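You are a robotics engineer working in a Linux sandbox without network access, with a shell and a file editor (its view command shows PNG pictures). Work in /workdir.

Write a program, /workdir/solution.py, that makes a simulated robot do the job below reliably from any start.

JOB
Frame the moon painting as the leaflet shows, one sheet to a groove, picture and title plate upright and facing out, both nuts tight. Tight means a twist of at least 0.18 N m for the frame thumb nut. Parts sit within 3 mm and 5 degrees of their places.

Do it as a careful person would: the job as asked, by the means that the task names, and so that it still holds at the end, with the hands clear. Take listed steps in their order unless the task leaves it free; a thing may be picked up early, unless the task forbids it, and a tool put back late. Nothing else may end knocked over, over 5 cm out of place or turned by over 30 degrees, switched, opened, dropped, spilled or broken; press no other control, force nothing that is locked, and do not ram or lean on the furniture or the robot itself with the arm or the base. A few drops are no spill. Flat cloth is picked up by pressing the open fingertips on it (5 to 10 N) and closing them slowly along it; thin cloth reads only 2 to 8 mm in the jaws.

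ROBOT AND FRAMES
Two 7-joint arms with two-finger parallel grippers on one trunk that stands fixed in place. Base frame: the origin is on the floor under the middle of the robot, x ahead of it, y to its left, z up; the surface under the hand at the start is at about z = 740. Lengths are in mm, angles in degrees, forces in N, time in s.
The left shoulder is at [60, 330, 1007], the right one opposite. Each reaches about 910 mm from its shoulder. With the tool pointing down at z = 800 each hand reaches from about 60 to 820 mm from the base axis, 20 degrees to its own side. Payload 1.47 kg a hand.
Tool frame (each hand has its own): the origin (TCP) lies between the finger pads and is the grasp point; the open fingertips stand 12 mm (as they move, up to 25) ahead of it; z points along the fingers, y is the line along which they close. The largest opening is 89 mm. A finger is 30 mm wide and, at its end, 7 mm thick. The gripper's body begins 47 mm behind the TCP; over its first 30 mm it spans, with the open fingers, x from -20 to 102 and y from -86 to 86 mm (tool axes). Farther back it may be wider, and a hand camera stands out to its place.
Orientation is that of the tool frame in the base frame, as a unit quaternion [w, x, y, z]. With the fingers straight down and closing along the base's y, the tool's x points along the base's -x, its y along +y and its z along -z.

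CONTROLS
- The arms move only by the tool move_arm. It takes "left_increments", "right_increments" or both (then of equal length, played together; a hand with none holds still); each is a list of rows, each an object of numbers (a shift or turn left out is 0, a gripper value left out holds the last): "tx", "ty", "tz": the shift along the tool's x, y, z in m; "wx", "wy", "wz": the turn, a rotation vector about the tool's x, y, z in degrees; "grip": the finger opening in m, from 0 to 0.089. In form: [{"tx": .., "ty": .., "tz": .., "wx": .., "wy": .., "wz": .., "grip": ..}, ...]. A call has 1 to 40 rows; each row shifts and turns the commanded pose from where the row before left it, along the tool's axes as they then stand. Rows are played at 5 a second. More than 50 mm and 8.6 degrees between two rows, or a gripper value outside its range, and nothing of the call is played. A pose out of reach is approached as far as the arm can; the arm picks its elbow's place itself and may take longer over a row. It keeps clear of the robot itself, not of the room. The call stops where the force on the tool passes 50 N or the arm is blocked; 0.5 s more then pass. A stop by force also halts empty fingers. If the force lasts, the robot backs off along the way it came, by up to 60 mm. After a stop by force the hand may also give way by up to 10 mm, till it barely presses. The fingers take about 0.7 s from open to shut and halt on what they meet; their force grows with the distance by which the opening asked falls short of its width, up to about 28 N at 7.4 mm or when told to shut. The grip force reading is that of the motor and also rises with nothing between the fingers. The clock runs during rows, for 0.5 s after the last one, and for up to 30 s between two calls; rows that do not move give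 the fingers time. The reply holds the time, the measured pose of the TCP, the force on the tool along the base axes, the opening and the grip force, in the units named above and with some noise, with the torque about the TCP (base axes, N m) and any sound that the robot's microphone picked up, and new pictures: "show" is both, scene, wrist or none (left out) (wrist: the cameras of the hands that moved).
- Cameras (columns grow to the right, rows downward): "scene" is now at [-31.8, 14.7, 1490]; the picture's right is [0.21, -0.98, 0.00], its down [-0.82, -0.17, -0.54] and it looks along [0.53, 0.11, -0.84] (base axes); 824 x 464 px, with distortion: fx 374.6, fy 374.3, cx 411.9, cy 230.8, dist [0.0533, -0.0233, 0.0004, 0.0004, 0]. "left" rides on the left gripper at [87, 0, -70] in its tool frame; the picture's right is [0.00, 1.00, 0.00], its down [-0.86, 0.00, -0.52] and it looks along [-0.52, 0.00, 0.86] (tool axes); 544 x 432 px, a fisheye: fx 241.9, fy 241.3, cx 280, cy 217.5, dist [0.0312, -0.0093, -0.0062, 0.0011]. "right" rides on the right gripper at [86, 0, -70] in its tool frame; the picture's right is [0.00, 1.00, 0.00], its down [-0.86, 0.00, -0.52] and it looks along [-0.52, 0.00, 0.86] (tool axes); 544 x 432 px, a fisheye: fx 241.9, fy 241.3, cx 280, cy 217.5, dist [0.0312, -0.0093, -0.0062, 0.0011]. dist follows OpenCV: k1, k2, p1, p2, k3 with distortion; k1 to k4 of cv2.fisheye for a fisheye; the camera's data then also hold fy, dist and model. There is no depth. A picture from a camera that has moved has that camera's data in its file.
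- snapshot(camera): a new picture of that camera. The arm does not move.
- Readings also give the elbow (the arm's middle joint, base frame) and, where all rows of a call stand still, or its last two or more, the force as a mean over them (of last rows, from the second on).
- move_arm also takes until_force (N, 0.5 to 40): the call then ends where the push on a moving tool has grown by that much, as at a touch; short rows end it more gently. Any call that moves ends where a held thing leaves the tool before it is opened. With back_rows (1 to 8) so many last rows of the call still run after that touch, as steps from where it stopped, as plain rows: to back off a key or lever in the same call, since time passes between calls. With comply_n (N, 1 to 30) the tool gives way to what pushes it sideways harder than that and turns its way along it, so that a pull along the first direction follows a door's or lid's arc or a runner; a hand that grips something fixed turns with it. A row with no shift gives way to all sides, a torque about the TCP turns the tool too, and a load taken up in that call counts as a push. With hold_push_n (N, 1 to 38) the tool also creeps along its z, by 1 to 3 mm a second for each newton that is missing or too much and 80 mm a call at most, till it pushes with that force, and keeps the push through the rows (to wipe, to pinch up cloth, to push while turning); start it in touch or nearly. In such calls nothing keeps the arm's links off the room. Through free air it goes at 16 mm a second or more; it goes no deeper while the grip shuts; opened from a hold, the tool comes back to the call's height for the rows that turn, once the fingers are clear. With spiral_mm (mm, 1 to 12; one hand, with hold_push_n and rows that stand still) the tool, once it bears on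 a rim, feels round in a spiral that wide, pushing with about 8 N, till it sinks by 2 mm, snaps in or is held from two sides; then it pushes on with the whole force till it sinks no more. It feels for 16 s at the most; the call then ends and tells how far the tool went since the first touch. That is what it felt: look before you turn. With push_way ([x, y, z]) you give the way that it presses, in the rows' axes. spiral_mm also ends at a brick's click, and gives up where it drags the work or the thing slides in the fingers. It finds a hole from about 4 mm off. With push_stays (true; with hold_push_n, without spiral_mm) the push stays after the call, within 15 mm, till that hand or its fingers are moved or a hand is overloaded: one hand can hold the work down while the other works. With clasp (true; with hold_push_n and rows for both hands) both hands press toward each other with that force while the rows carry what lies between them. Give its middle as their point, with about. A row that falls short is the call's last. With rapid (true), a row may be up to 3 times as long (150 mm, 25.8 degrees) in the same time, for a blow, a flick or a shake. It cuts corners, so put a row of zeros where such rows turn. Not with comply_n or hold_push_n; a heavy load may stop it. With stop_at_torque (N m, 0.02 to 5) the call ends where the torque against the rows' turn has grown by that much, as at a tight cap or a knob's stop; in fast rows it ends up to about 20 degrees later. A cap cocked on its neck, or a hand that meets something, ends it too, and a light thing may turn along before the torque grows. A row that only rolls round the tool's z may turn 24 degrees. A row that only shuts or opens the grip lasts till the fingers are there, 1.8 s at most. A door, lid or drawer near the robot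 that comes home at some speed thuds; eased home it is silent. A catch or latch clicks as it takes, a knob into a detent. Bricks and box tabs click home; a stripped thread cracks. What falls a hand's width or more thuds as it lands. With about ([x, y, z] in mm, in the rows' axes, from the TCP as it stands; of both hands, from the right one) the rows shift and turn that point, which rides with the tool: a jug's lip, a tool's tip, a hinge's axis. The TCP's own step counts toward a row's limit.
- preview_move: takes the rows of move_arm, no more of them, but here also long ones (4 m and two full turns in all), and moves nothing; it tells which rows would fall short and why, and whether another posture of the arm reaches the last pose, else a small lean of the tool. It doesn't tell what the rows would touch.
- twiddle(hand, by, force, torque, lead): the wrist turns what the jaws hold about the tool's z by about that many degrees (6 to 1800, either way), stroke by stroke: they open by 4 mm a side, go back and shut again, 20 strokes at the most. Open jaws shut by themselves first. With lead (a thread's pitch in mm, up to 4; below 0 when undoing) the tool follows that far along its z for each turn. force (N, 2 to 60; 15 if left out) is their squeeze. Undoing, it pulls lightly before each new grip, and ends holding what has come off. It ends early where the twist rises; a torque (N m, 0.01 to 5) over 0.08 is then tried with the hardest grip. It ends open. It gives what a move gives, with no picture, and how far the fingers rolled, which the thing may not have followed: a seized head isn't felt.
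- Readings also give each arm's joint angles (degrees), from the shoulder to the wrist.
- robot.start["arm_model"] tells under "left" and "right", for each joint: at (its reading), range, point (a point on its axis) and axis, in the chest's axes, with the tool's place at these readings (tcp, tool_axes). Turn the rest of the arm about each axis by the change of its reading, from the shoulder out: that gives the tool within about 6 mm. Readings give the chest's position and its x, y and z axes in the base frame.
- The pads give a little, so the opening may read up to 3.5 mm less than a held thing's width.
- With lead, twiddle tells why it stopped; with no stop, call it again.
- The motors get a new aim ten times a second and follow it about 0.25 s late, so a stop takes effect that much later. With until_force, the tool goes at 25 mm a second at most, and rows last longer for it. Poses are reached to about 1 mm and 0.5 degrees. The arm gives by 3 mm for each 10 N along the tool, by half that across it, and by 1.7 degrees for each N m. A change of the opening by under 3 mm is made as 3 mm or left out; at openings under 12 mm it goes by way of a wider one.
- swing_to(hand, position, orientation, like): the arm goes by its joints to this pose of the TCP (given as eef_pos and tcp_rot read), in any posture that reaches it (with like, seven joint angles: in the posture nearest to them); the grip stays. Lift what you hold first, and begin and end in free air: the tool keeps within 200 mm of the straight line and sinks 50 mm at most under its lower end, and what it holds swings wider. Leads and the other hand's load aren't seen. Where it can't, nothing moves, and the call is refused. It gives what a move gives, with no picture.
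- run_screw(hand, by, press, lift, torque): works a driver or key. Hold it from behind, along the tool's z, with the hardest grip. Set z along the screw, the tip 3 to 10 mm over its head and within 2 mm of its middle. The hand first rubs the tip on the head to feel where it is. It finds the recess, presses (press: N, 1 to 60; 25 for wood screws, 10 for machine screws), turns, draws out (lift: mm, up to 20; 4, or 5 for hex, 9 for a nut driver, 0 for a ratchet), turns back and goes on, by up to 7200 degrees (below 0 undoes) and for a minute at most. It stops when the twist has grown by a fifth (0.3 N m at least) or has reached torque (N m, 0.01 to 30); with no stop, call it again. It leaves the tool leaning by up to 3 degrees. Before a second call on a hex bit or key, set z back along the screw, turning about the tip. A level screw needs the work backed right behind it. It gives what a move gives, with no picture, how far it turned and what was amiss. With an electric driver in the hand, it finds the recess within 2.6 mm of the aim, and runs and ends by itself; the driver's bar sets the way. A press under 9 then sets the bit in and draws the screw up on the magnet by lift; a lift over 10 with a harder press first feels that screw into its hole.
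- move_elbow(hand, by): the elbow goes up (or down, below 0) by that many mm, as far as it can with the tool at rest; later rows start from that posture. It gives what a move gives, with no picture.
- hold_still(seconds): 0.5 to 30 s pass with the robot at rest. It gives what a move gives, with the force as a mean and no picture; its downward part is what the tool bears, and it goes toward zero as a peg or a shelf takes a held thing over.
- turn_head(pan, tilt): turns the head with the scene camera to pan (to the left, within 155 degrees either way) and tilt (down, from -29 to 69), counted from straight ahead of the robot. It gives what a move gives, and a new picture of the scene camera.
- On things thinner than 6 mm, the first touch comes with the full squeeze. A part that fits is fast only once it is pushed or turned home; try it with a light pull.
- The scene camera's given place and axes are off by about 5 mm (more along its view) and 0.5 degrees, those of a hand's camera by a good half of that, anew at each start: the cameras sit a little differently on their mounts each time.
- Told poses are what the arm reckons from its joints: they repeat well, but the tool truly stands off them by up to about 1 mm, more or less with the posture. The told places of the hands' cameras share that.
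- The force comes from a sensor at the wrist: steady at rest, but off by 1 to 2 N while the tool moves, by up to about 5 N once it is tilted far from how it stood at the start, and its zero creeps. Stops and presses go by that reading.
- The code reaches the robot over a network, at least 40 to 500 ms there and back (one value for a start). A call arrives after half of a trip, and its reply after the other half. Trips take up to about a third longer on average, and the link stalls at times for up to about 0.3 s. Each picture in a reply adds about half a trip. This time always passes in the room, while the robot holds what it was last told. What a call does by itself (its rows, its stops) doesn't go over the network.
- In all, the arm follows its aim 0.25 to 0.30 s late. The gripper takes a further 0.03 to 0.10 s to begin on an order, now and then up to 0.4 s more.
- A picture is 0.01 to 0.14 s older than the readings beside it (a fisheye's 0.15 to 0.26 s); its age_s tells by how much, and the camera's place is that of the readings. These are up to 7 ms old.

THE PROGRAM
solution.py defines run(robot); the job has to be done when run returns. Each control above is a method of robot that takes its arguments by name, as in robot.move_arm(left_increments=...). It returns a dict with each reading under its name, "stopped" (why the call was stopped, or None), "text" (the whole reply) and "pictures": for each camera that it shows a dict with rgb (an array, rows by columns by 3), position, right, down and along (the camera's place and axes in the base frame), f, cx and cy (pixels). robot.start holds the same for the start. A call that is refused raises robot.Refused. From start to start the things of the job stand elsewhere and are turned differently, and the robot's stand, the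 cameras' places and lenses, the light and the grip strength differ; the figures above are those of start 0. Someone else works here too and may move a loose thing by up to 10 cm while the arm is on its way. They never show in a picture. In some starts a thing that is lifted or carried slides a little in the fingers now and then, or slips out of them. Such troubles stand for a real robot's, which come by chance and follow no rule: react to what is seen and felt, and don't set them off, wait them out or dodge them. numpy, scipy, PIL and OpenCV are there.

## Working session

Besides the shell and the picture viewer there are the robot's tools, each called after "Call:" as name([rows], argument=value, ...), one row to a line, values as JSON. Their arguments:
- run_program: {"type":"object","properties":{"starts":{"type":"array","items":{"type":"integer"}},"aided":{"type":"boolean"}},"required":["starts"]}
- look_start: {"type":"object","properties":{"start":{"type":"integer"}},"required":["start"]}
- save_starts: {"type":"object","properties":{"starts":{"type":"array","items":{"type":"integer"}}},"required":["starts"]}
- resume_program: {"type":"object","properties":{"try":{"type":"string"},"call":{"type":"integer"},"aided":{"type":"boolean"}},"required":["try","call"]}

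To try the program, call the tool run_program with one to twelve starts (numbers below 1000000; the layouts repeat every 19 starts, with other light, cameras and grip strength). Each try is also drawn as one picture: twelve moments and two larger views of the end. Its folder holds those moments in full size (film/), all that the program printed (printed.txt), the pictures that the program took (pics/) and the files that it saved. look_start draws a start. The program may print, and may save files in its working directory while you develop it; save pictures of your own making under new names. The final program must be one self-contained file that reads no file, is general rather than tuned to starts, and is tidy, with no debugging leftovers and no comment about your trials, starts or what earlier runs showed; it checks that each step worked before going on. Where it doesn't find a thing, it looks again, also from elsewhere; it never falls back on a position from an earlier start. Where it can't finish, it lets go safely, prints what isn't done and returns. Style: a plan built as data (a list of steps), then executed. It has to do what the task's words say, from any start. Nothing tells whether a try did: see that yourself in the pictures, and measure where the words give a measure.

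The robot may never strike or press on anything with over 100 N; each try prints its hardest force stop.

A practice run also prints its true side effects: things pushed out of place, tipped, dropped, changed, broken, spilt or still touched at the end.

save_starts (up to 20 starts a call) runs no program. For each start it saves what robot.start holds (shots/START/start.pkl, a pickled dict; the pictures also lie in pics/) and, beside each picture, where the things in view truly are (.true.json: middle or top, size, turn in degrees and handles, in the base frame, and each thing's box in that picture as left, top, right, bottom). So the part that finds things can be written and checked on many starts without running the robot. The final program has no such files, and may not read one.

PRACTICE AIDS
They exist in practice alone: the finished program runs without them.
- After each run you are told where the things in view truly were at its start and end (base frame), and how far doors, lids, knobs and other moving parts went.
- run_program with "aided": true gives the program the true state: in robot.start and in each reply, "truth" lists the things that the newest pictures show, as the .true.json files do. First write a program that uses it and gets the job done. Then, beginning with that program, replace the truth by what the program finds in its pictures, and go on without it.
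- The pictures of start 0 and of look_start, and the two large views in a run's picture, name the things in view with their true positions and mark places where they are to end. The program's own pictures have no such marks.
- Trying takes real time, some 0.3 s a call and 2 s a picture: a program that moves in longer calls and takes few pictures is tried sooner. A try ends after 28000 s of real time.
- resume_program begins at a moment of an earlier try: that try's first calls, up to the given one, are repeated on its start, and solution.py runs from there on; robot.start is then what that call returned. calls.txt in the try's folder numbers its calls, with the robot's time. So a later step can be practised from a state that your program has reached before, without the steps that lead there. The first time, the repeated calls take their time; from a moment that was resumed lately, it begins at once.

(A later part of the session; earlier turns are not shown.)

```bash
cd /workdir; cat src/30_vision.py src/35_board.py src/40_search.py
```

```text
# ---------------------------------------------------------------- pictures and the edge fit

class View:
    """A picture with its camera. For a hand's camera, tool is the hand's pose and mount the camera's on it."""

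    def __init__(self, picture, mount=None, opening=None):
        self.picture = picture
        axes = np.array([picture['right'], picture['down'], picture['along']], float).T
        self.told = pose(Rotation.from_matrix(axes).as_matrix(), picture['position'])
        self.mount, self.opening = mount, opening
        self.tool = None if mount is None else self.told @ inverse(mount.told)
        self.rgb = np.ascontiguousarray(picture['rgb'], np.uint8)
        self.lab = cv2.cvtColor(self.rgb.astype(np.float32) / 255, cv2.COLOR_RGB2Lab)
        self.valid = self.clear_pixels()
        self.blockers = [] if mount is None else [box.at(self.tool) for box in finger_boxes(opening)]

    @property
    def camera(self):
        return self.told if self.mount is None else self.told @ self.mount.error

    @property
    def eye(self):
        return self.camera[:3, 3]

    def clear_pixels(self):
        """The pixels that show the room: inside the lens's circle and not on the gripper's body."""
        height, width = self.rgb.shape[:2]
        v, u = np.mgrid[:height, :width]
        clear = (u > 2) & (v > 2) & (u < width - 3) & (v < height - 3)
        if self.mount is not None:
            clear &= np.hypot(u - self.picture['cx'], v - self.picture['cy']) < 1.08 * self.picture['f']
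            clear &= v < self.picture['cy'] + 0.58 * self.picture['f']
        return clear.astype(np.uint8)

    def pixels(self, q):
        """Where points given in the camera's frame lie in the picture."""
        p, k = self.picture, self.picture['dist']
        if p['model'] == 'fisheye':
            r = np.hypot(q[..., 0], q[..., 1]) + 1e-9
            theta = np.minimum(np.arctan2(r, q[..., 2]), 1.45)
            t = theta * theta
            scale = theta * (1 + t * (k[0] + t * (k[1] + t * (k[2] + t * k[3])))) / r
            x, y = q[..., 0] * scale, q[..., 1] * scale
        else:
            depth = np.maximum(q[..., 2], 1.0)
            a, b = np.clip(q[..., 0] / depth, -1.6, 1.6), np.clip(q[..., 1] / depth, -1.2, 1.2)
            t = a * a + b * b
            scale = 1 + t * (k[0] + t * (k[1] + t * k[4]))
            x = a * scale + 2 * k[2] * a * b + k[3] * (t + 2 * a * a)
            y = b * scale + k[2] * (t + 2 * b * b) + 2 * k[3] * a * b
        return np.stack([p['f'] * x + p['cx'], p['fy'] * y + p['cy']], -1)

    def project(self, points):
        return self.pixels(place(inverse(self.camera), points))

    def without(self, boxes):
        """A mask of the pixels that show neither the fingers nor any of the boxes."""
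        clear = self.valid.copy()
        for box in (*self.blockers, *boxes):
            outline = self.project(box.grown(1).skin(max(8.0, box.half.max() / 4)))
            cv2.fillConvexPoly(clear, cv2.convexHull(outline.round().astype(np.int32)), 0)
        return clear

    def shows(self, points, blockers=()):
        """Which of the points lie in plain view."""
        seen = sample(self.valid, self.project(points), cv2.INTER_NEAREST) > 0
        for box in (*self.blockers, *blockers):
            seen &= ~box.hides(self.eye, points)
        return seen


class Mount:
    """Where a hand's camera is told to sit on the tool, and by how much it is found to be off."""

    def __init__(self, tool, picture):
        self.told = inverse(tool) @ View(picture).told
        self.error = np.eye(4)


def sample(image, pixels, method=cv2.INTER_LINEAR):
    """The image's values at any array of pixel positions, zero outside it."""
    shape, width = pixels.shape[:-1], 1024
    flat = pixels.reshape(-1, 2).astype(np.float32)
    padded = np.vstack([flat, np.zeros((width - len(flat) % width, 2), np.float32)])
    values = cv2.remap(image, padded.reshape(-1, width, 2), None, method)
    return values.reshape(-1, *image.shape[2:])[:len(flat)].reshape(shape + image.shape[2:])


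class Term:
    """Edges to be matched in one view. where(x) is the thing's pose in the camera's frame for the unknowns x."""

    def __init__(self, view, edges, where, blockers=(), weight=1.0, colour=(1.0, 2.0, 1.5), least=1.0):
        self.view, self.edges, self.where, self.blockers = view, edges, where, blockers
        self.weight, self.colour, self.least = weight, np.float32(colour), least
        self.points = self.normals = self.found = self.strength = None

    def match(self, x, reach):
        """Look for the picture's edge across each model edge, up to reach pixels away."""
        view, T = self.view, self.where(x)
        points, along = self.edges.seen_from(inverse(T)[:3, 3])
        keep = view.shows(place(view.camera @ T, points), self.blockers)
        self.points, along = points[keep], along[keep]
        centres = view.pixels(place(T, self.points))
        along = unit(view.pixels(place(T, self.points + 0.2 * along)) - centres)
        self.normals = along[:, ::-1] * (1, -1)
        steps = np.arange(-reach - 1.0, reach + 1.01, 0.5)
        spots = centres[:, None] + steps[:, None] * self.normals[:, None]
        profile = sum(sample(view.lab, spots + d * along[:, None]) for d in (-1.5, -0.5, 0.5, 1.5)) / 4
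        slope = np.linalg.norm((profile[:, 3:] - profile[:, :-3]) * self.colour, axis=2) / 1.5
        slope = np.concatenate([slope[:, :1], (slope[:, 1:] + slope[:, :-1]) / 2, slope[:, -1:]], 1)
        steps = steps[1:-1]
        peak = (slope[:, 1:-1] >= slope[:, :-2]) & (slope[:, 1:-1] > slope[:, 2:])
        merit = peak * np.minimum(slope[:, 1:-1], 8 + 0.2 * slope[:, 1:-1]) / (1 + (steps[1:-1] / reach) ** 2)
        best, rows = merit.argmax(1) + 1, np.arange(len(centres))
        before, at, after = (slope[rows, best + d] for d in (-1, 0, 1))
        offset = steps[best] + 0.25 * np.clip((before - after) / np.minimum(before - 2 * at + after, -1e-6), -1, 1)
        self.found = centres + offset[:, None] * self.normals
        self.strength = np.clip((at - self.least) / (3 * self.least), 0, 1) * (merit.max(1, initial=0) > 0)

    def misses(self, x):
        return ((self.view.pixels(place(self.where(x), self.points)) - self.found) * self.normals).sum(1)


class Fit:
    """The unknowns x that lay the terms' edges on those of the pictures. spread is their likely size."""

    def __init__(self, terms, spread, reaches=(8, 5, 3, 2, 2)):
        spread = np.asarray(spread, float)
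        self.terms, self.x = terms, np.zeros(len(spread))
        for reach in reaches:
            for term in terms:
                term.match(self.x, reach)
            slopes = np.vstack([self.slopes(term) for term in terms])
            trust = np.concatenate([term.strength * term.weight for term in terms])
            misses, start = np.concatenate([term.misses(self.x) for term in terms]), self.x
            for scale in (0.6 * reach, 0.35 * reach, 0.25 * reach, 0.25 * reach):
                weights = trust / (1 + ((misses + slopes @ (self.x - start)) / scale) ** 2) ** 2 / (1 + scale) ** 2
                normal = slopes.T @ (slopes * weights[:, None]) + np.diag(spread ** -2.0)
                self.x = start - np.linalg.solve(normal, slopes.T @ (weights * misses) + start / spread ** 2)
        self.doubt = np.sqrt(np.diag(np.linalg.inv(normal)))
        self.hits = [term.strength * (np.abs(term.misses(self.x)) < 0.9) for term in terms]
        self.count = sum(len(hits) for hits in self.hits)
        self.support = float(sum(hits.sum() for hits in self.hits) / max(self.count, 1))

    def slopes(self, term):
        base, T = term.misses(self.x), term.where(self.x)
        slopes = np.zeros((len(base), len(self.x)))
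        for i, step in enumerate(np.eye(len(self.x)) * 0.01):
            if not np.array_equal(term.where(self.x + step), T):
                slopes[:, i] = (term.misses(self.x + step) - base) / 0.01
        return slopes


# ---------------------------------------------------------------- finding the board

def find_board(views):
    """The board's rough pose: the rectangle that is least warm against the table round it. None if there is none."""
    points = grid(np.arange(-100, 1000, 4), np.arange(-900, 1000, 4), [TABLE_HEIGHT - BOARD.low[2]])[:, :, 0]
    total, count = np.zeros((2, *points.shape[:2]), np.float32)
    for view in views:
        rgb = sample(view.rgb, view.project(points)) + 4.0
        seen = view.shows(points)
        total += seen * np.clip((rgb[..., 0] - rgb[..., 2]) / rgb.sum(2), -0.05, 0.25)
        count += seen
    patch = grid(np.arange(-400, 401, 4), np.arange(-460, 461, 4), [0])[:, :, 0]
    best = (0.04, None)
    for yaw in range(-30, 31):
        off = (np.abs(place(turn(Z, -yaw), patch)) - BOARD.half)[..., :2].max(2)
        rings = [np.float32((off * side > 2) & (off * side < 16)) for side in (1, -1)]
        (outside, seen_out), (inside, seen_in) = (
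            [cv2.filter2D(np.float32(plan), -1, ring / ring.sum(), borderType=cv2.BORDER_CONSTANT)
             for plan in (total / np.maximum(count, 1), count > 0)] for ring in rings)
        score = (outside / (seen_out + 0.01) - inside / (seen_in + 0.01)) * np.minimum(seen_out, seen_in)
        where = np.unravel_index(score.argmax(), score.shape)
        if score[where] > best[0]:
            best = (score[where], level(*points[where], yaw))
    return best[1]


def calibrate(views, board):
    """Fit the board, the foot and the mounts of the hand cameras to the views. Gives the two poses and the support."""
    mounts = list(dict.fromkeys(view.mount for view in views))
    first_view = 7 + 6 * len(mounts)

    def camera(x, number):
        view = views[number]
        own, slip = 7 + 6 * mounts.index(view.mount), first_view + 3 * number
        return shift(*x[slip:slip + 3]) @ view.camera @ nudge(x[own:own + 6])

    foot = board @ FOOT_ON_BOARD
    for reaches in ((14, 10, 6, 4), (8, 5, 3), (3, 2, 2)):
        standing = [FOOT.at(foot)] + [SHEET.at(board @ stand.T @ shift(z=52)).grown(5) for stand in SHEET_STANDS]
        terms = []
        for number, view in enumerate(views):
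            terms.append(Term(view, BOARD.edges, lambda x, n=number: inverse(camera(x, n)) @ board @ level(*x[:4]), standing))
            if reaches[0] < 10:
                terms.append(Term(view, FOOT.edges, lambda x, n=number: inverse(camera(x, n)) @ foot @ level(*x[4:6], x[2], x[6]),
                                  standing[1:]))
        fit = Fit(terms, [10, 10, 4, 2, 5, 5, 2] + [3, 3, 3, 0.4, 0.4, 0.4] * len(mounts) + [0.7] * 3 * len(views), reaches)
        for number, mount in enumerate(mounts):
            mount.error = mount.error @ nudge(fit.x[7 + 6 * number:13 + 6 * number])
        board = board @ level(*fit.x[:4])
        foot = board @ FOOT_ON_BOARD if reaches[0] >= 10 else foot @ level(*fit.x[4:6], fit.x[2], fit.x[6])
    return board, foot, fit.support


# ---------------------------------------------------------------- searching for loose things by colour

def tints(view, board):
    """Each pixel's redness, yellowness and lightness, relative to the board's colour in this picture."""
    points = place(board, grid(np.arange(-150, 151, 10), np.arange(-390, 391, 10), [0]).reshape(-1, 3))
    logs = np.log(cv2.GaussianBlur(view.rgb.astype(np.float32), (0, 0), 0.6) + 6)
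    seen = sample(logs, view.project(points[view.shows(points)]))
    if len(seen) < 20:
        seen = logs[view.valid > 0]
    warmth = seen[:, 0] - seen[:, 1]
    red, green, blue = np.moveaxis(logs - np.median(seen[warmth <= np.percentile(warmth, 60)], 0), 2, 0)
    return red - green, green - blue, green


def walnut(redness, yellowness, lightness):
    brown = ramp(redness, 0.06, 0.13) * ramp(redness - yellowness, -0.05, 0.01) * ramp(lightness, 0.25, 0.08)
    return np.maximum(brown, ramp(lightness, -0.8, -1.2) * ramp(redness, 0.0, 0.08))


def brass(redness, yellowness, lightness):
    return np.maximum(ramp(yellowness - 1.5 * redness, 0.04, 0.2), 0.6 * ramp(lightness - redness, 0.4, 0.55))


def paper(redness, yellowness, lightness):
    return ramp(lightness, 0.05, 0.25) * ramp(redness + yellowness, 0.33, 0.24)


class Search:
    """Where a colour shows in the views. The known boxes are left out, and nothing can lie in a solid one."""

    def __init__(self, views, colour, board, known=(), solid=()):
        self.views, self.board, self.known, self.maps = views, board, [*known, *solid], []
        self.chance = np.random.default_rng(0)
        for view in views:
            clear = view.without(known)
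            self.maps.append(np.dstack([colour(*tints(view, board)) * clear, clear]).astype(np.float32))

    def share(self, points):
        """For each point, the share of the views that show the colour there."""
        total = sum(sample(image, view.project(points)) for view, image in zip(self.views, self.maps))
        return total[..., 0] / (total[..., 1] + 0.3)

    def contrast(self, shape, poses, depth):
        """For each pose of a shape, how much more of the colour lies just inside its outline than outside."""
        points, _, first, second = np.split(shape.outline.rows, 4, axis=1)
        out = depth * unit(first + second)
        inner = place(shape.T, shape.local(points - out).clip(shape.low + 1, shape.high - 1))
        turns, centres = poses[:, :3, :3], poses[:, :3, 3]
        probes = np.float32(np.stack([inner, points + out])[:, None] @ turns.transpose(0, 2, 1) + centres[:, None])
        total, count = np.zeros((2, len(poses)))
        for view, image in zip(self.views, self.maps):
            eyes = ((view.eye - centres)[:, None] @ turns)[:, 0]
            a, b = (eyes @ normal.T > (normal * points).sum(1) for normal in (first, second))
            i, j = np.nonzero(a != b)
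            inside, outside = sample(image, view.project(probes[:, i, j]))
            weight = inside[:, 1] * (200 / np.linalg.norm(eyes, axis=1))[i]
            total += np.bincount(i, weight * (inside[:, 0] - outside[:, 0] - 0.3 * (1 - outside[:, 1])), len(poses))
            count += np.bincount(i, weight, len(poses))
        return total / (count + 0.25 * len(points))

    def climb(self, shape, poses, spread, depth):
        """The pose of most contrast that random steps from these lead to, with that contrast."""
        def merits(depth):
            overlap = -clearance(poses, [shape], self.known, 0) if self.known else 0
            return self.contrast(shape, poses, depth) - ramp(overlap, 4, 20)

        for scale in (1.0, 0.8, 0.6, 0.45, 0.3, 0.2, 0.15):
            poses = poses[np.repeat(np.argsort(-merits(max(depth * scale, 2.5)))[:int(3 + 22 * scale)], 16)]
            steps = self.chance.normal(0, scale, (len(poses), 6)) * spread * (np.arange(len(poses)) % 16 > 0)[:, None]
            poses = poses @ [nudge(step) for step in steps]
        scores = merits(2.5)
        return float(scores.max()), poses[scores.argmax()]

    def resting_poses(self, shape, places):
        """Poses in which a shape may rest at the places: most on a face or an edge, on the board or the table."""
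        count, chance = len(places), self.chance
        angles = np.c_[chance.uniform(0, 360, count), chance.uniform(-30, 90, count).clip(0), 90 * chance.integers(0, 2, count)]
        angles[::4, 1] = 90
        poses = np.tile(np.eye(4), (count, 1, 1))
        poses[:, :3, :3] = Rotation.from_euler('ZYZ', angles, degrees=True).as_matrix()
        poses[:, 2, 3] = self.board[2, 3] - lowest(shape, poses) + BOARD.low[2] * chance.integers(0, 2, count)
        poses[:, :2, 3] = places[:, :2]
        poses[::5, :3, :3], poses[::5, :3, 3] = Rotation.random(len(poses[::5]), chance).as_matrix(), places[::5]
        return poses

    def rough_poses(self, shape, region):
        """Poses of a shape, each with its contrast, from the places in the region that are fullest of the colour."""
        half, size = shape.half, np.clip(shape.half.min(), 5, 10)
        cell, levers = 0.7 * min(size, 6.0), np.sqrt(half @ half - half ** 2)
        points = place(region.T, grid(*[np.arange(a, b, cell) for a, b in zip(region.low, region.high)]))
        weights = ndimage.uniform_filter(self.share(points) ** 4, 3).astype(float).clip(0)
        points, weights = points[weights > 0.003], weights[weights > 0.003]
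        for box in self.known:
            weights *= box.gap(points) > 5
        while weights.max(initial=0) > 0.03:
            away = np.linalg.norm(points - points[weights.argmax()], axis=1)
            near = weights * (away < half.max() + 10)
            poses = self.resting_poses(shape, self.chance.choice(points, 3000, p=near / near.sum()))
            contrast, T = self.climb(shape, poses, np.r_[2 + half / 7, 290 / levers], 0.6 * size)
            yield contrast, T
            weights[(shape.at(T).gap(points) < 12) | (away < 20)] = 0
            weights[near > 0] *= 0.5


def find_leaflet(views, board):
    """The pose of the leaflet, which stands beyond the board. None if it is not seen."""
    search = Search(views, paper, board)
    places = grid(np.arange(170, 430, 20), np.arange(-300, 301, 30), [BOARD.low[2]], np.arange(-40, 41, 10)).reshape(-1, 4)
    score, T = search.climb(LEAFLET, board @ [level(*where) for where in places], vec(8, 12, 0, 0, 0, 4), 20)
    return T if score > 0.15 else None
```

```bash
cd /workdir; cat src/45_parts.py src/47_flats.py src/50_hand.py
```

```text
# ---------------------------------------------------------------- locating the parts

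def locate(edges, T, views, blockers, spread, reaches=(8, 5, 3, 2, 2), pivot=None):
    """The pose near T that lays the edges on those of the views, and the fit.

    spread tells how far it may be off: shifts and turns in the pivot's frame, else in the room's axes.
    """
    pivot = pose(None, T[:3, 3]) if pivot is None else pivot
    rest, slips = inverse(pivot) @ T, len(views) > 1

    def in_view(number):
        seen = inverse(views[number].camera) @ pivot
        return lambda x: seen @ nudge(x[:6] + (np.r_[x[6 + 3 * number:9 + 3 * number], 0, 0, 0] if slips else 0)) @ rest

    terms = [Term(view, edges, in_view(number), blockers) for number, view in enumerate(views)]
    fit = Fit(terms, [*spread] + [0.5] * 3 * len(views) * slips, reaches)
    return pivot @ nudge(fit.x[:6]) @ rest, fit


def at_height(T, z, eye):
    """The pose slid along the line of sight to a height. One view tells a small thing's distance poorly."""
    return pose(T[:3, :3], eye + (T[:3, 3] - eye) * (z - eye[2]) / (T[2, 3] - eye[2]))


def nearest_views(views, T, count):
    views = [view for view in views if view.shows(T[None, :3, 3])[0]]
    return sorted(views, key=lambda view: distance(view.camera, T))[:count]


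def squared(T, up):
    """The turn next to that of T in which its axis number up is plumb."""
    way = T[:3, up] * np.sign(T[2, up])
    return turn(unit(np.cross(way, Z)), np.degrees(np.arccos(min(way[2], 1.0)))) @ pose(T[:3, :3])


def laid_flat(shape, T, board):
    """The pose next to T in which the shape lies on a face, on the board or on the table beside it."""
    up = 2 if shape is NUT or shape is RAIL else int(np.abs(T[2, :3]).argmax())
    on_board = (np.abs(BOARD.at(board).local(T[:3, 3]))[:2] < BOARD.high[:2]).all()
    height = board[2, 3] + shape.half[up] + (0 if on_board else BOARD.low[2])
    return shift(T[0, 3], T[1, 3], height) @ squared(T, up)


def straightened(shape, T):
    """The pose of a leaning thing once it is set straight on its lower edge."""
    up = int(np.abs(T[2, :3]).argmax())
    return shift(*T[:3, 3] + shape.half[up] * (Z - np.sign(T[2, up]) * T[:3, up])) @ squared(T, up)


def pin_down(shape, rough, views, blockers, board):
    """The exact pose of a loose part and its support. It lies flat unless the views speak against that."""
    if shape is NUT:
        flats = [pose(None, rough[:3, 3]) @ turn(Y, leaning) for leaning in (0, 180)]
        starts = [pose(turn(Z, yaw)[:3, :3], place(rough, 2.5 * Z)) @ turn(Y, leaning) @ shift(z=-2.5)
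                  for yaw in range(0, 360, 45) for leaning in range(25, 180, 26)]
    else:
        flats, steps = [rough], np.random.default_rng(0).normal(0, (3, 3, 4, 6, 6, 12), (30, 6))
        starts = [rough @ turn(Z, 90 * (n % 3 == 1)) @ nudge(step * (n > 1)) for n, step in enumerate(steps)]
    fits = [locate(shape.edges, laid_flat(shape, T, board), views, blockers, (4, 4, 0.5, 0.2, 0.2, 8)) for T in flats]
    best, fit = max(fits, key=lambda entry: entry[1].support)
    support, to_beat = fit.support, fit.support + 0.08
    for start in starts:
        if to_beat > 0.88:
            break
        T, fit = locate(shape.edges, start, views, blockers, (4, 4, 4, 8, 8, 8), (6, 4, 3, 2, 2))
        if fit.support > to_beat:
            best, support, to_beat = T, fit.support, fit.support
    return best, support


def ribbing(views, T, face, blockers):
    """How strongly a face of a side (+1 or -1 along its x) is striped by grooves. None if it is not seen."""
    across = np.arange(-13, 13, 0.5)
    points = place(T, grid([12.5 * face], across, np.arange(-48, 49, 4))[0])
    wave = np.exp(2j * np.pi * across / (GROOVES[0] - GROOVES[1])) * np.hanning(len(across))
    strengths = []
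    for view in views:
        pixels = view.project(points)
        seen = view.shows(points, blockers).all(0) & (face * unit(view.eye - points[0]) @ T[:3, 0] > 0.2)
        along = unit(np.gradient(pixels[0], axis=0))[:, ::-1] * (1, -1)
        seen &= np.abs(((pixels[-1] - pixels[0]) * along).sum(1)) > 14
        if seen.sum() > 5:
            shade = np.log(sample(view.rgb.mean(2, dtype=np.float32), pixels[:, seen]) + 8).mean(1)
            strengths.append(abs((shade - shade.mean()) @ wave) / np.abs(wave).sum())
    return float(np.mean(sorted(strengths)[-2:])) if strengths else None


# ---------------------------------------------------------------- the sheets and the plate in pictures

class OutlineSearch(Search):
    """Where the views show straight edges of any colour, other than those of the board and the known boxes."""

    WAYS = 12                       # the directions of an edge that are told apart

    def __init__(self, views, board, known):
        self.views, self.known, self.maps = views, [], []
        self.chance = np.random.default_rng(0)
        corners = place(board, grid((-160, 160), (-400, 400), (0,)).reshape(4, 3)[[0, 1, 3, 2, 0]])
        for view in views:
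            clear = view.without(known)
            rims = view.project(np.linspace(corners[:-1], corners[1:], 60, axis=1))
            cv2.polylines(clear, rims.round().astype(np.int32), False, 0, 4)
            self.maps.append((self.edge_distances(view, clear), clear))

    def edge_distances(self, view, clear):
        """For each direction, how far each pixel is from an edge that runs that way."""
        lab = cv2.GaussianBlur(view.lab * np.float32((1, 2, 1.5)), (0, 0), 0.8)
        down, right = np.gradient(lab, axis=(0, 1))
        v, u = np.mgrid[-8:9, -8:9]
        ways = [(np.cos(a), np.sin(a)) for a in np.arange(self.WAYS) * np.pi / self.WAYS]
        steps = []
        for c, s in ways:
            kernel = np.exp(-((u * c + v * s) / 5) ** 2 - ((v * c - u * s) / 0.6) ** 2)
            steps.append(np.linalg.norm(cv2.filter2D(np.float32(down * c - right * s), -1, kernel / kernel.sum()), axis=2))
        strongest = cv2.dilate(np.max(steps, 0), np.ones((5, 5)))
        edges = [(step > 0.5) & (step > 0.85 * strongest) & (clear > 0) for step in steps]
        return np.array([cv2.distanceTransform(np.uint8(~edge), cv2.DIST_L2, 3) for edge in edges])

    def contrast(self, shape, poses, depth):
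        """For each pose of a flat shape, the share of its rim that lies within depth pixels of an edge."""
        points, along, _, _ = np.split(shape.outline.where(lambda x, y, z: x < 0).rows, 4, axis=1)
        probes = np.float32(np.stack([points, points + along])[:, None] @ poses[:, :3, :3].transpose(0, 2, 1) + poses[:, None, :3, 3])
        total, count = np.zeros((2, len(poses)))
        for view, (distances, clear) in zip(self.views, self.maps):
            here, ahead = view.project(probes)
            way = np.round(heading(ahead - here) * self.WAYS / 180).astype(int) % self.WAYS
            u, v = np.moveaxis(np.clip(here.round().astype(int), 0, np.array(clear.shape[::-1]) - 1), 2, 0)
            face_on = np.abs((unit(view.eye - poses[:, :3, 3]) * poses[:, :3, 0]).sum(1))
            weight = clear[v, u] * ramp(face_on, 0, 0.3)[:, None]
            total += (weight * ramp(distances[way, v, u], 1.5 * depth, 0)).sum(1)
            count += weight.sum(1)
        return total / (count + 0.5 * len(points))

    def landings(self, shape, dropped, floor, scatter, count=20000):
        """Poses in which a flat thing may have come to rest after a fall from a pose."""
        chance = self.chance
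        yaws = heading(dropped[:3, 1]) - 90 + chance.normal(0, scatter / 2.5, count)
        tilts = np.where(chance.random(count) < 0.65, chance.normal(90, 12, count), chance.uniform(0, 180, count))
        angles = np.c_[yaws, tilts, chance.normal(0, scatter / 10, count)]
        poses = np.tile(np.eye(4), (count, 1, 1))
        poses[:, :3, :3] = Rotation.from_euler('ZYZ', angles, degrees=True).as_matrix()
        poses[::10, :3, :3] = Rotation.random(count // 10, chance).as_matrix()
        poses[1::20, :3, :3] = dropped[:3, :3]
        poses[:, 2, 3] = floor - lowest(shape, poses) + chance.uniform(-8, 16, count).clip(0)
        poses[:, :2, 3] = dropped[:2, 3] + chance.normal(0, scatter, (count, 2))
        return poses

    def guesses(self, shape, likely, floor, scatters):
        """Rough poses of a flat thing that is near a likely pose, or has fallen from the first by the scatters."""
        spread = np.r_[5, 5, 5, vec(3, 6, 5) * (70 / shape.half[1]) ** 0.5]
        seeds = [T[None] for T in likely] * 2 + [self.landings(shape, likely[0], floor, scatter) for scatter in scatters]
        return likely + [self.climb(shape, poses, spread, 8)[1] for poses in seeds]


def face_tints(view, T, across, up, board):
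    """The tints at a grid of points on the face of a flat thing."""
    pixels = view.project(place(T, grid([-1], across, up)[0]))
    return [sample(tint, pixels) for tint in tints(view, board)]


def sky(view, T, board):
    """How much bluer a sheet's face is above than below, as that of the upright painting is."""
    yellowness = face_tints(view, T, np.arange(-50, 51, 5), np.arange(-35, 36, 5), board)[1]
    return np.median(yellowness[:, :5]) - np.median(yellowness[:, -5:])


def lettering(view, T, board):
    """How much darker the plate's face is just above its middle, where its title is."""
    shade = face_tints(view, T, np.arange(-14, 15), np.arange(-2, 8), board)[2].mean(0)
    return (shade[0] + shade[-1]) / 2 - shade[3:7].mean()


def face_up(T, sign, enough, views, blockers, board):
    """Of the four poses with the same outline as T, the one in which the views show the sign on the face.

    Where none shows enough of it, the face is taken to be the side that is not seen, and not upright.
    """
    def rating(P):
        facing = [view for view in views if unit(P[:3, 3] - view.eye) @ P[:3, 0] > 0.3
                  and view.shows(P[None, :3, 3], blockers)[0]]
        return max((sign(view, P, board) for view in facing), default=enough - P[2, 2] / 1000)

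    return max((T @ turn(axis, by) for axis, by in ((X, 0), (Z, 180), (X, 180), (Y, 180))), key=rating)


def sheet_names(view, poses, board):
    """Which sheet stands at each of the four poses, by a view of their faces."""
    likeness = []
    for T in poses:
        redness, yellowness, _ = face_tints(view, T, np.arange(-50, 51, 5), np.arange(-30, 31, 5), board)
        border = face_tints(view, T, np.r_[-74:-57, 58:75], np.arange(-30, 31, 5), board)
        likeness.append({'backing board': np.median(redness), 'painting': -2 * np.percentile(yellowness, 20),
                         'mount': 0.5 * paper(*border).mean(), 'pane': -np.median(redness)})
    return max(itertools.permutations(likeness[0]),
               key=lambda names: sum(entry[name] for entry, name in zip(likeness, names)))


# ---------------------------------------------------------------- moving a hand

DOWN = turn(Y, 180)                 # fingers down, the hand's camera toward the robot


class Trouble(Exception):
    """A step did not go as planned."""


class Slipped(Trouble):
    """The held thing has left the fingers."""


def pointing_down(x, y, z, yaw, pitch=0.0):
    """A pose of the tool. Pitch leans it over to its camera's side."""
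    return level(x, y, z, yaw) @ turn(Y, -pitch) @ DOWN


def twist(T):
    """The yaw that a tool, or each of them, would have if it were set upright by the shortest way."""
    x, z = T[..., :3, 0], T[..., :3, 2]
    return heading(-x - x[..., 2:] / (1.000001 - z[..., 2:]) * z)


def lean(T):
    """The rotation vector that leans an upright tool over to this one."""
    return unit(np.cross(-Z, T[:3, 2])) * tilt(T @ DOWN)


def between(S, T, step=40.0, extra_twist=0.0):
    """Poses along the straight way from S to T, the last being T."""
    first, last = (np.r_[P[:3, 3], lean(P)] for P in (S, T))
    by = wrap(twist(T) - twist(S)) + extra_twist
    count = int(max(distance(S, T) / step, (abs(by) + np.linalg.norm(last[3:] - first[3:])) / 7.5)) + 1
    return [nudge(first + s * (last - first)) @ turn(Z, twist(S) + s * by) @ DOWN for s in np.arange(1, count + 1) / count]


def rows_through(start, poses):
    rows = []
    for T in poses:
        values = step_of(inverse(start) @ T) / (1000, 1000, 1000, 1, 1, 1)
        rows.append({key: float(value) for key, value in zip(('tx', 'ty', 'tz', 'wx', 'wy', 'wz'), values)})
        start = T
    return rows


class Hand:
    """One arm with its gripper and camera."""

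    ARM_LENGTH, WRIST_BEHIND, WRIST_OFFSET = 649.0, 247.0, 76.0

    def __init__(self, robot, name):
        self.robot, self.name, self.reply = robot, name, robot.start
        self.sign = 1 if name == 'left' else -1
        self.mount = Mount(self.pose, robot.start['pictures'][name])
        self.shoulder = vec(*robot.start['chest position']) + robot.start['arm_model'][name]['point'][0]
        self.rest = shift(*self.shoulder) @ pointing_down(220, 240 * self.sign, 90, 130 * self.sign)
        self.aim, self.trust = self.pose, 1     # the commanded pose, and the number of readings it rests on
        self.posture = self.joints[:6]          # an easy posture of the arm
        self.least_opening = -np.inf            # below this, what it held is gone

    def reading(self, key):
        return np.array(self.reply[f'{self.name}_{key}'], float)

    @property
    def pose(self):
        w, x, y, z = self.reading('tcp_rot')
        return pose(Rotation.from_quat([x, y, z, w]).as_matrix(), self.reading('eef_pos'))

    @property
    def opening(self):
        return float(self.reading('opening'))

    @property
    def joints(self):
        return self.reading('joint angles')

    @property
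    def wound_up(self):
        """Whether the shoulder has worked itself round toward the end of its range."""
        return abs(self.joints[0]) > 110 or abs(self.joints[2]) > 110

    @property
    def wrench(self):
        return np.r_[self.reading('contact_force'), self.reading('wrist_torque')]

    # What the arm can reach

    def spare_reach(self, T):
        """By how much the arm is longer than it needs to be for this pose, or for each of these."""
        T = np.asarray(T)
        way = T[..., :3, 2]
        to_wrist = T[..., :3, 3] - self.WRIST_BEHIND * way - self.shoulder
        across = unit(to_wrist - (to_wrist * way).sum(-1, keepdims=True) * way)
        return self.ARM_LENGTH - np.linalg.norm(to_wrist - self.WRIST_OFFSET * across, axis=-1)

    def within_reach(self, T, spare=15.0):
        """The pose, drawn toward the shoulder as far as need be."""
        inward = unit((self.shoulder - T[:3, 3]) * (1, 1, 0))
        poses = [shift(*inward * back) @ T for back in range(0, 500, 5)]
        return poses[int(np.argmax(self.spare_reach(poses) > spare))]

    def bearing(self, T):
        return heading(T[..., :3, 3] - self.shoulder)

    def roll(self, T):
        """About where the last joint stands at this pose, or at each of these."""
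        return (self.sign * (twist(T) - self.bearing(T))) % 360 - 180

    def effort(self, poses):
        """How awkward each pose is for this arm; infinite where it is out of the question."""
        spare, roll, leaning = self.spare_reach(poses), np.abs(self.roll(poses)), tilt(poses @ DOWN)
        effort = 3 * ramp(spare, 70, 10) - spare / 400 + 3 * ramp(roll, 110, 175) + (leaning / 25) ** 2
        return np.where((spare > 10) & (roll < 175) & (leaning < 62), effort, np.inf)

    def winding(self, S, T, roll=None):
        """The whole turn to add on the way from S to T so that the last joint stays in its range."""
        roll = self.roll(S) if roll is None else roll + wrap(self.roll(S) - roll)
        by = self.sign * (self.roll(T) - roll) + wrap(self.bearing(T) - self.bearing(S))
        return 360 * round((by - wrap(twist(T) - twist(S))) / 360)

    def reaches(self, *legs):
        """Whether the robot says that it can go along these lists of poses from where it is."""
        poses = [leg[i] for leg in legs for i in np.unique(np.linspace(len(leg) - 1, 0, 40 // len(legs)).astype(int))]
        try:
            reply = self.robot.preview_move(**{f'{self.name}_increments': rows_through(self.aim, poses)})
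        except self.robot.Refused:
            return False
        return 'fall short' not in reply['text']

    def can_visit(self, stops):
        """Whether the arm can go to these poses one after the other."""
        starts, rolls = [self.pose, *stops[:-1]], [self.joints[6]] + [None] * len(stops)
        return self.reaches(*[between(S, T, 80, self.winding(S, T, roll)) for S, T, roll in zip(starts, stops, rolls)])

    # Moves

    def call(self, control, **arguments):
        """One call to the robot. Gives why it stopped, or ''."""
        try:
            self.reply = getattr(self.robot, control)(**arguments)
        except self.robot.Refused as refusal:
            raise Trouble(f'the {self.name} arm refused a move: {refusal}') from None
        self.aim, self.trust = self.pose, 1
        stopped = self.reply['stopped'] or ''
        if 'left the tool' in stopped or self.opening < self.least_opening:
            self.least_opening = -np.inf
            raise Slipped(f'it slipped out of the {self.name} hand')
        return stopped

    def play(self, rows, **options):
        return self.call('move_arm', **{f'{self.name}_increments': rows}, **options)

    def stay(self, rows, **options):
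        """Play rows that leave the commanded pose as it is."""
        known = self.aim, self.trust
        if not self.play(rows, **options):
            self.aim, self.trust = known

    def look(self):
        self.stay([{}], show='wrist')
        return View(self.reply['pictures'][self.name], self.mount, self.opening)

    def grip(self, opening):
        self.least_opening = -np.inf
        self.stay([{'grip': opening / 1000}, {}])

    def follow(self, poses, **options):
        """Pass through the poses. True if a touch (until_force) ended the move."""
        for first in range(0, len(poses), 40):
            start, trust, part = self.aim, self.trust, poses[first:first + 40]
            stopped = self.play(rows_through(start, part), **options)
            if "on the row's line" in stopped:
                near, way = min(part, key=lambda T: distance(T, self.pose)), unit((part[-1] - start)[:3, 3])
                self.aim, self.trust = shift(*way * (way @ (self.pose - near)[:3, 3])) @ near, trust
            if 'as much as was asked' in stopped:
                return True
            if stopped or distance(self.pose, part[-1]) > 12 or angle(self.pose, part[-1]) > 4:
                raise Trouble(f'the {self.name} hand did not get to its pose {stopped}'.strip())
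            if distance(self.pose, part[-1]) < 2.5 and angle(self.pose, part[-1]) < 1:
                self.trust = min(trust + 1, 6)
                self.aim = part[-1] @ nudge(step_of(inverse(part[-1]) @ self.pose) / self.trust)
        return False

    def move(self, T, step=40.0):
        self.follow(between(self.aim, T, step))

    def rise(self, T):
        """Go toward a pose higher up, as far as the arm can."""
        if stopped := self.play(rows_through(self.aim, between(self.aim, self.within_reach(T, 3), 15)[:40])):
            raise Trouble(f'the {self.name} hand cannot rise: {stopped}')

    def settle(self, T, **options):
        """Go exactly to a pose nearby. The arm falls short along its last way, so that way is straight down."""
        return self.follow(between(self.aim, raised(T, 8), 15) + [raised(T, 4), T], **options)

    def touch(self, T, force, step=2.5):
        """Go toward T until something pushes back with the force. True if it did."""
        return self.follow(between(self.aim, T, step), until_force=force)

    def press(self, force, poses=(), **options):
        """Sink straight down until the tool bears with the force, and keep it so on the way through the poses."""
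        rows = rows_through(self.aim, poses) or [{}] * 3
        self.play(rows, hold_push_n=float(force), push_way=list(-self.pose[2, :3]), **options)

    def swing_to_rest(self):
        like = [*self.posture, self.roll(self.rest)]
        self.call('swing_to', hand=self.name, position=self.rest[:3, 3].tolist(), orientation=quaternion(self.rest),
                  like=[float(joint) for joint in like])

    def ways(self, goal, boxes, obstacles, passed):
        """Clear ways to the goal for the boxes on the tool: up, across and down.

        On a long way across they also keep clear of the passed boxes.
        """
        start = self.aim
        ends = clearance([start, goal], boxes, obstacles)
        lowest, extra = max(start[2, 3], goal[2, 3]), self.winding(start, goal, self.joints[6])
        far = np.hypot(*(goal - start)[:2, 3]) > 40 or angle(start, goal) > 20 or extra
        for room, slant in itertools.product((25, 14, 6), (0, 0.7)):
            for rise in range(0, 300, 20):
                up, down = (self.within_reach(shift(*(lowest + rise - T[2, 3]) * (Z - slant * T[:3, 2] * (1, 1, 0))) @ T, 6)
                            for T in (start, goal))
                checks = ((between(start, up, 10), obstacles, min(ends[0] - 1, room)),
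                          (between(up, down, 15, extra), obstacles + passed * bool(far), room if far else min(*ends - 1, room)),
                          (between(down, goal, 10), obstacles, min(ends[1] - 1, room)))
                if all(clearance(poses, boxes, others).min() >= need for poses, others, need in checks):
                    yield between(start, up, 20), between(up, down, 35, extra), between(down, goal, 20)
                    break

    def travel(self, goal, obstacles, passed=(), load=()):
        """Go to the goal clear of the obstacles. False, with no move made, if there is no way."""
        for legs in self.ways(goal, gripper_boxes(self.opening) + list(load), obstacles, list(passed)):
            if self.reaches(*legs):
                self.follow([T for leg in legs for T in leg])
                return True
        return False
```

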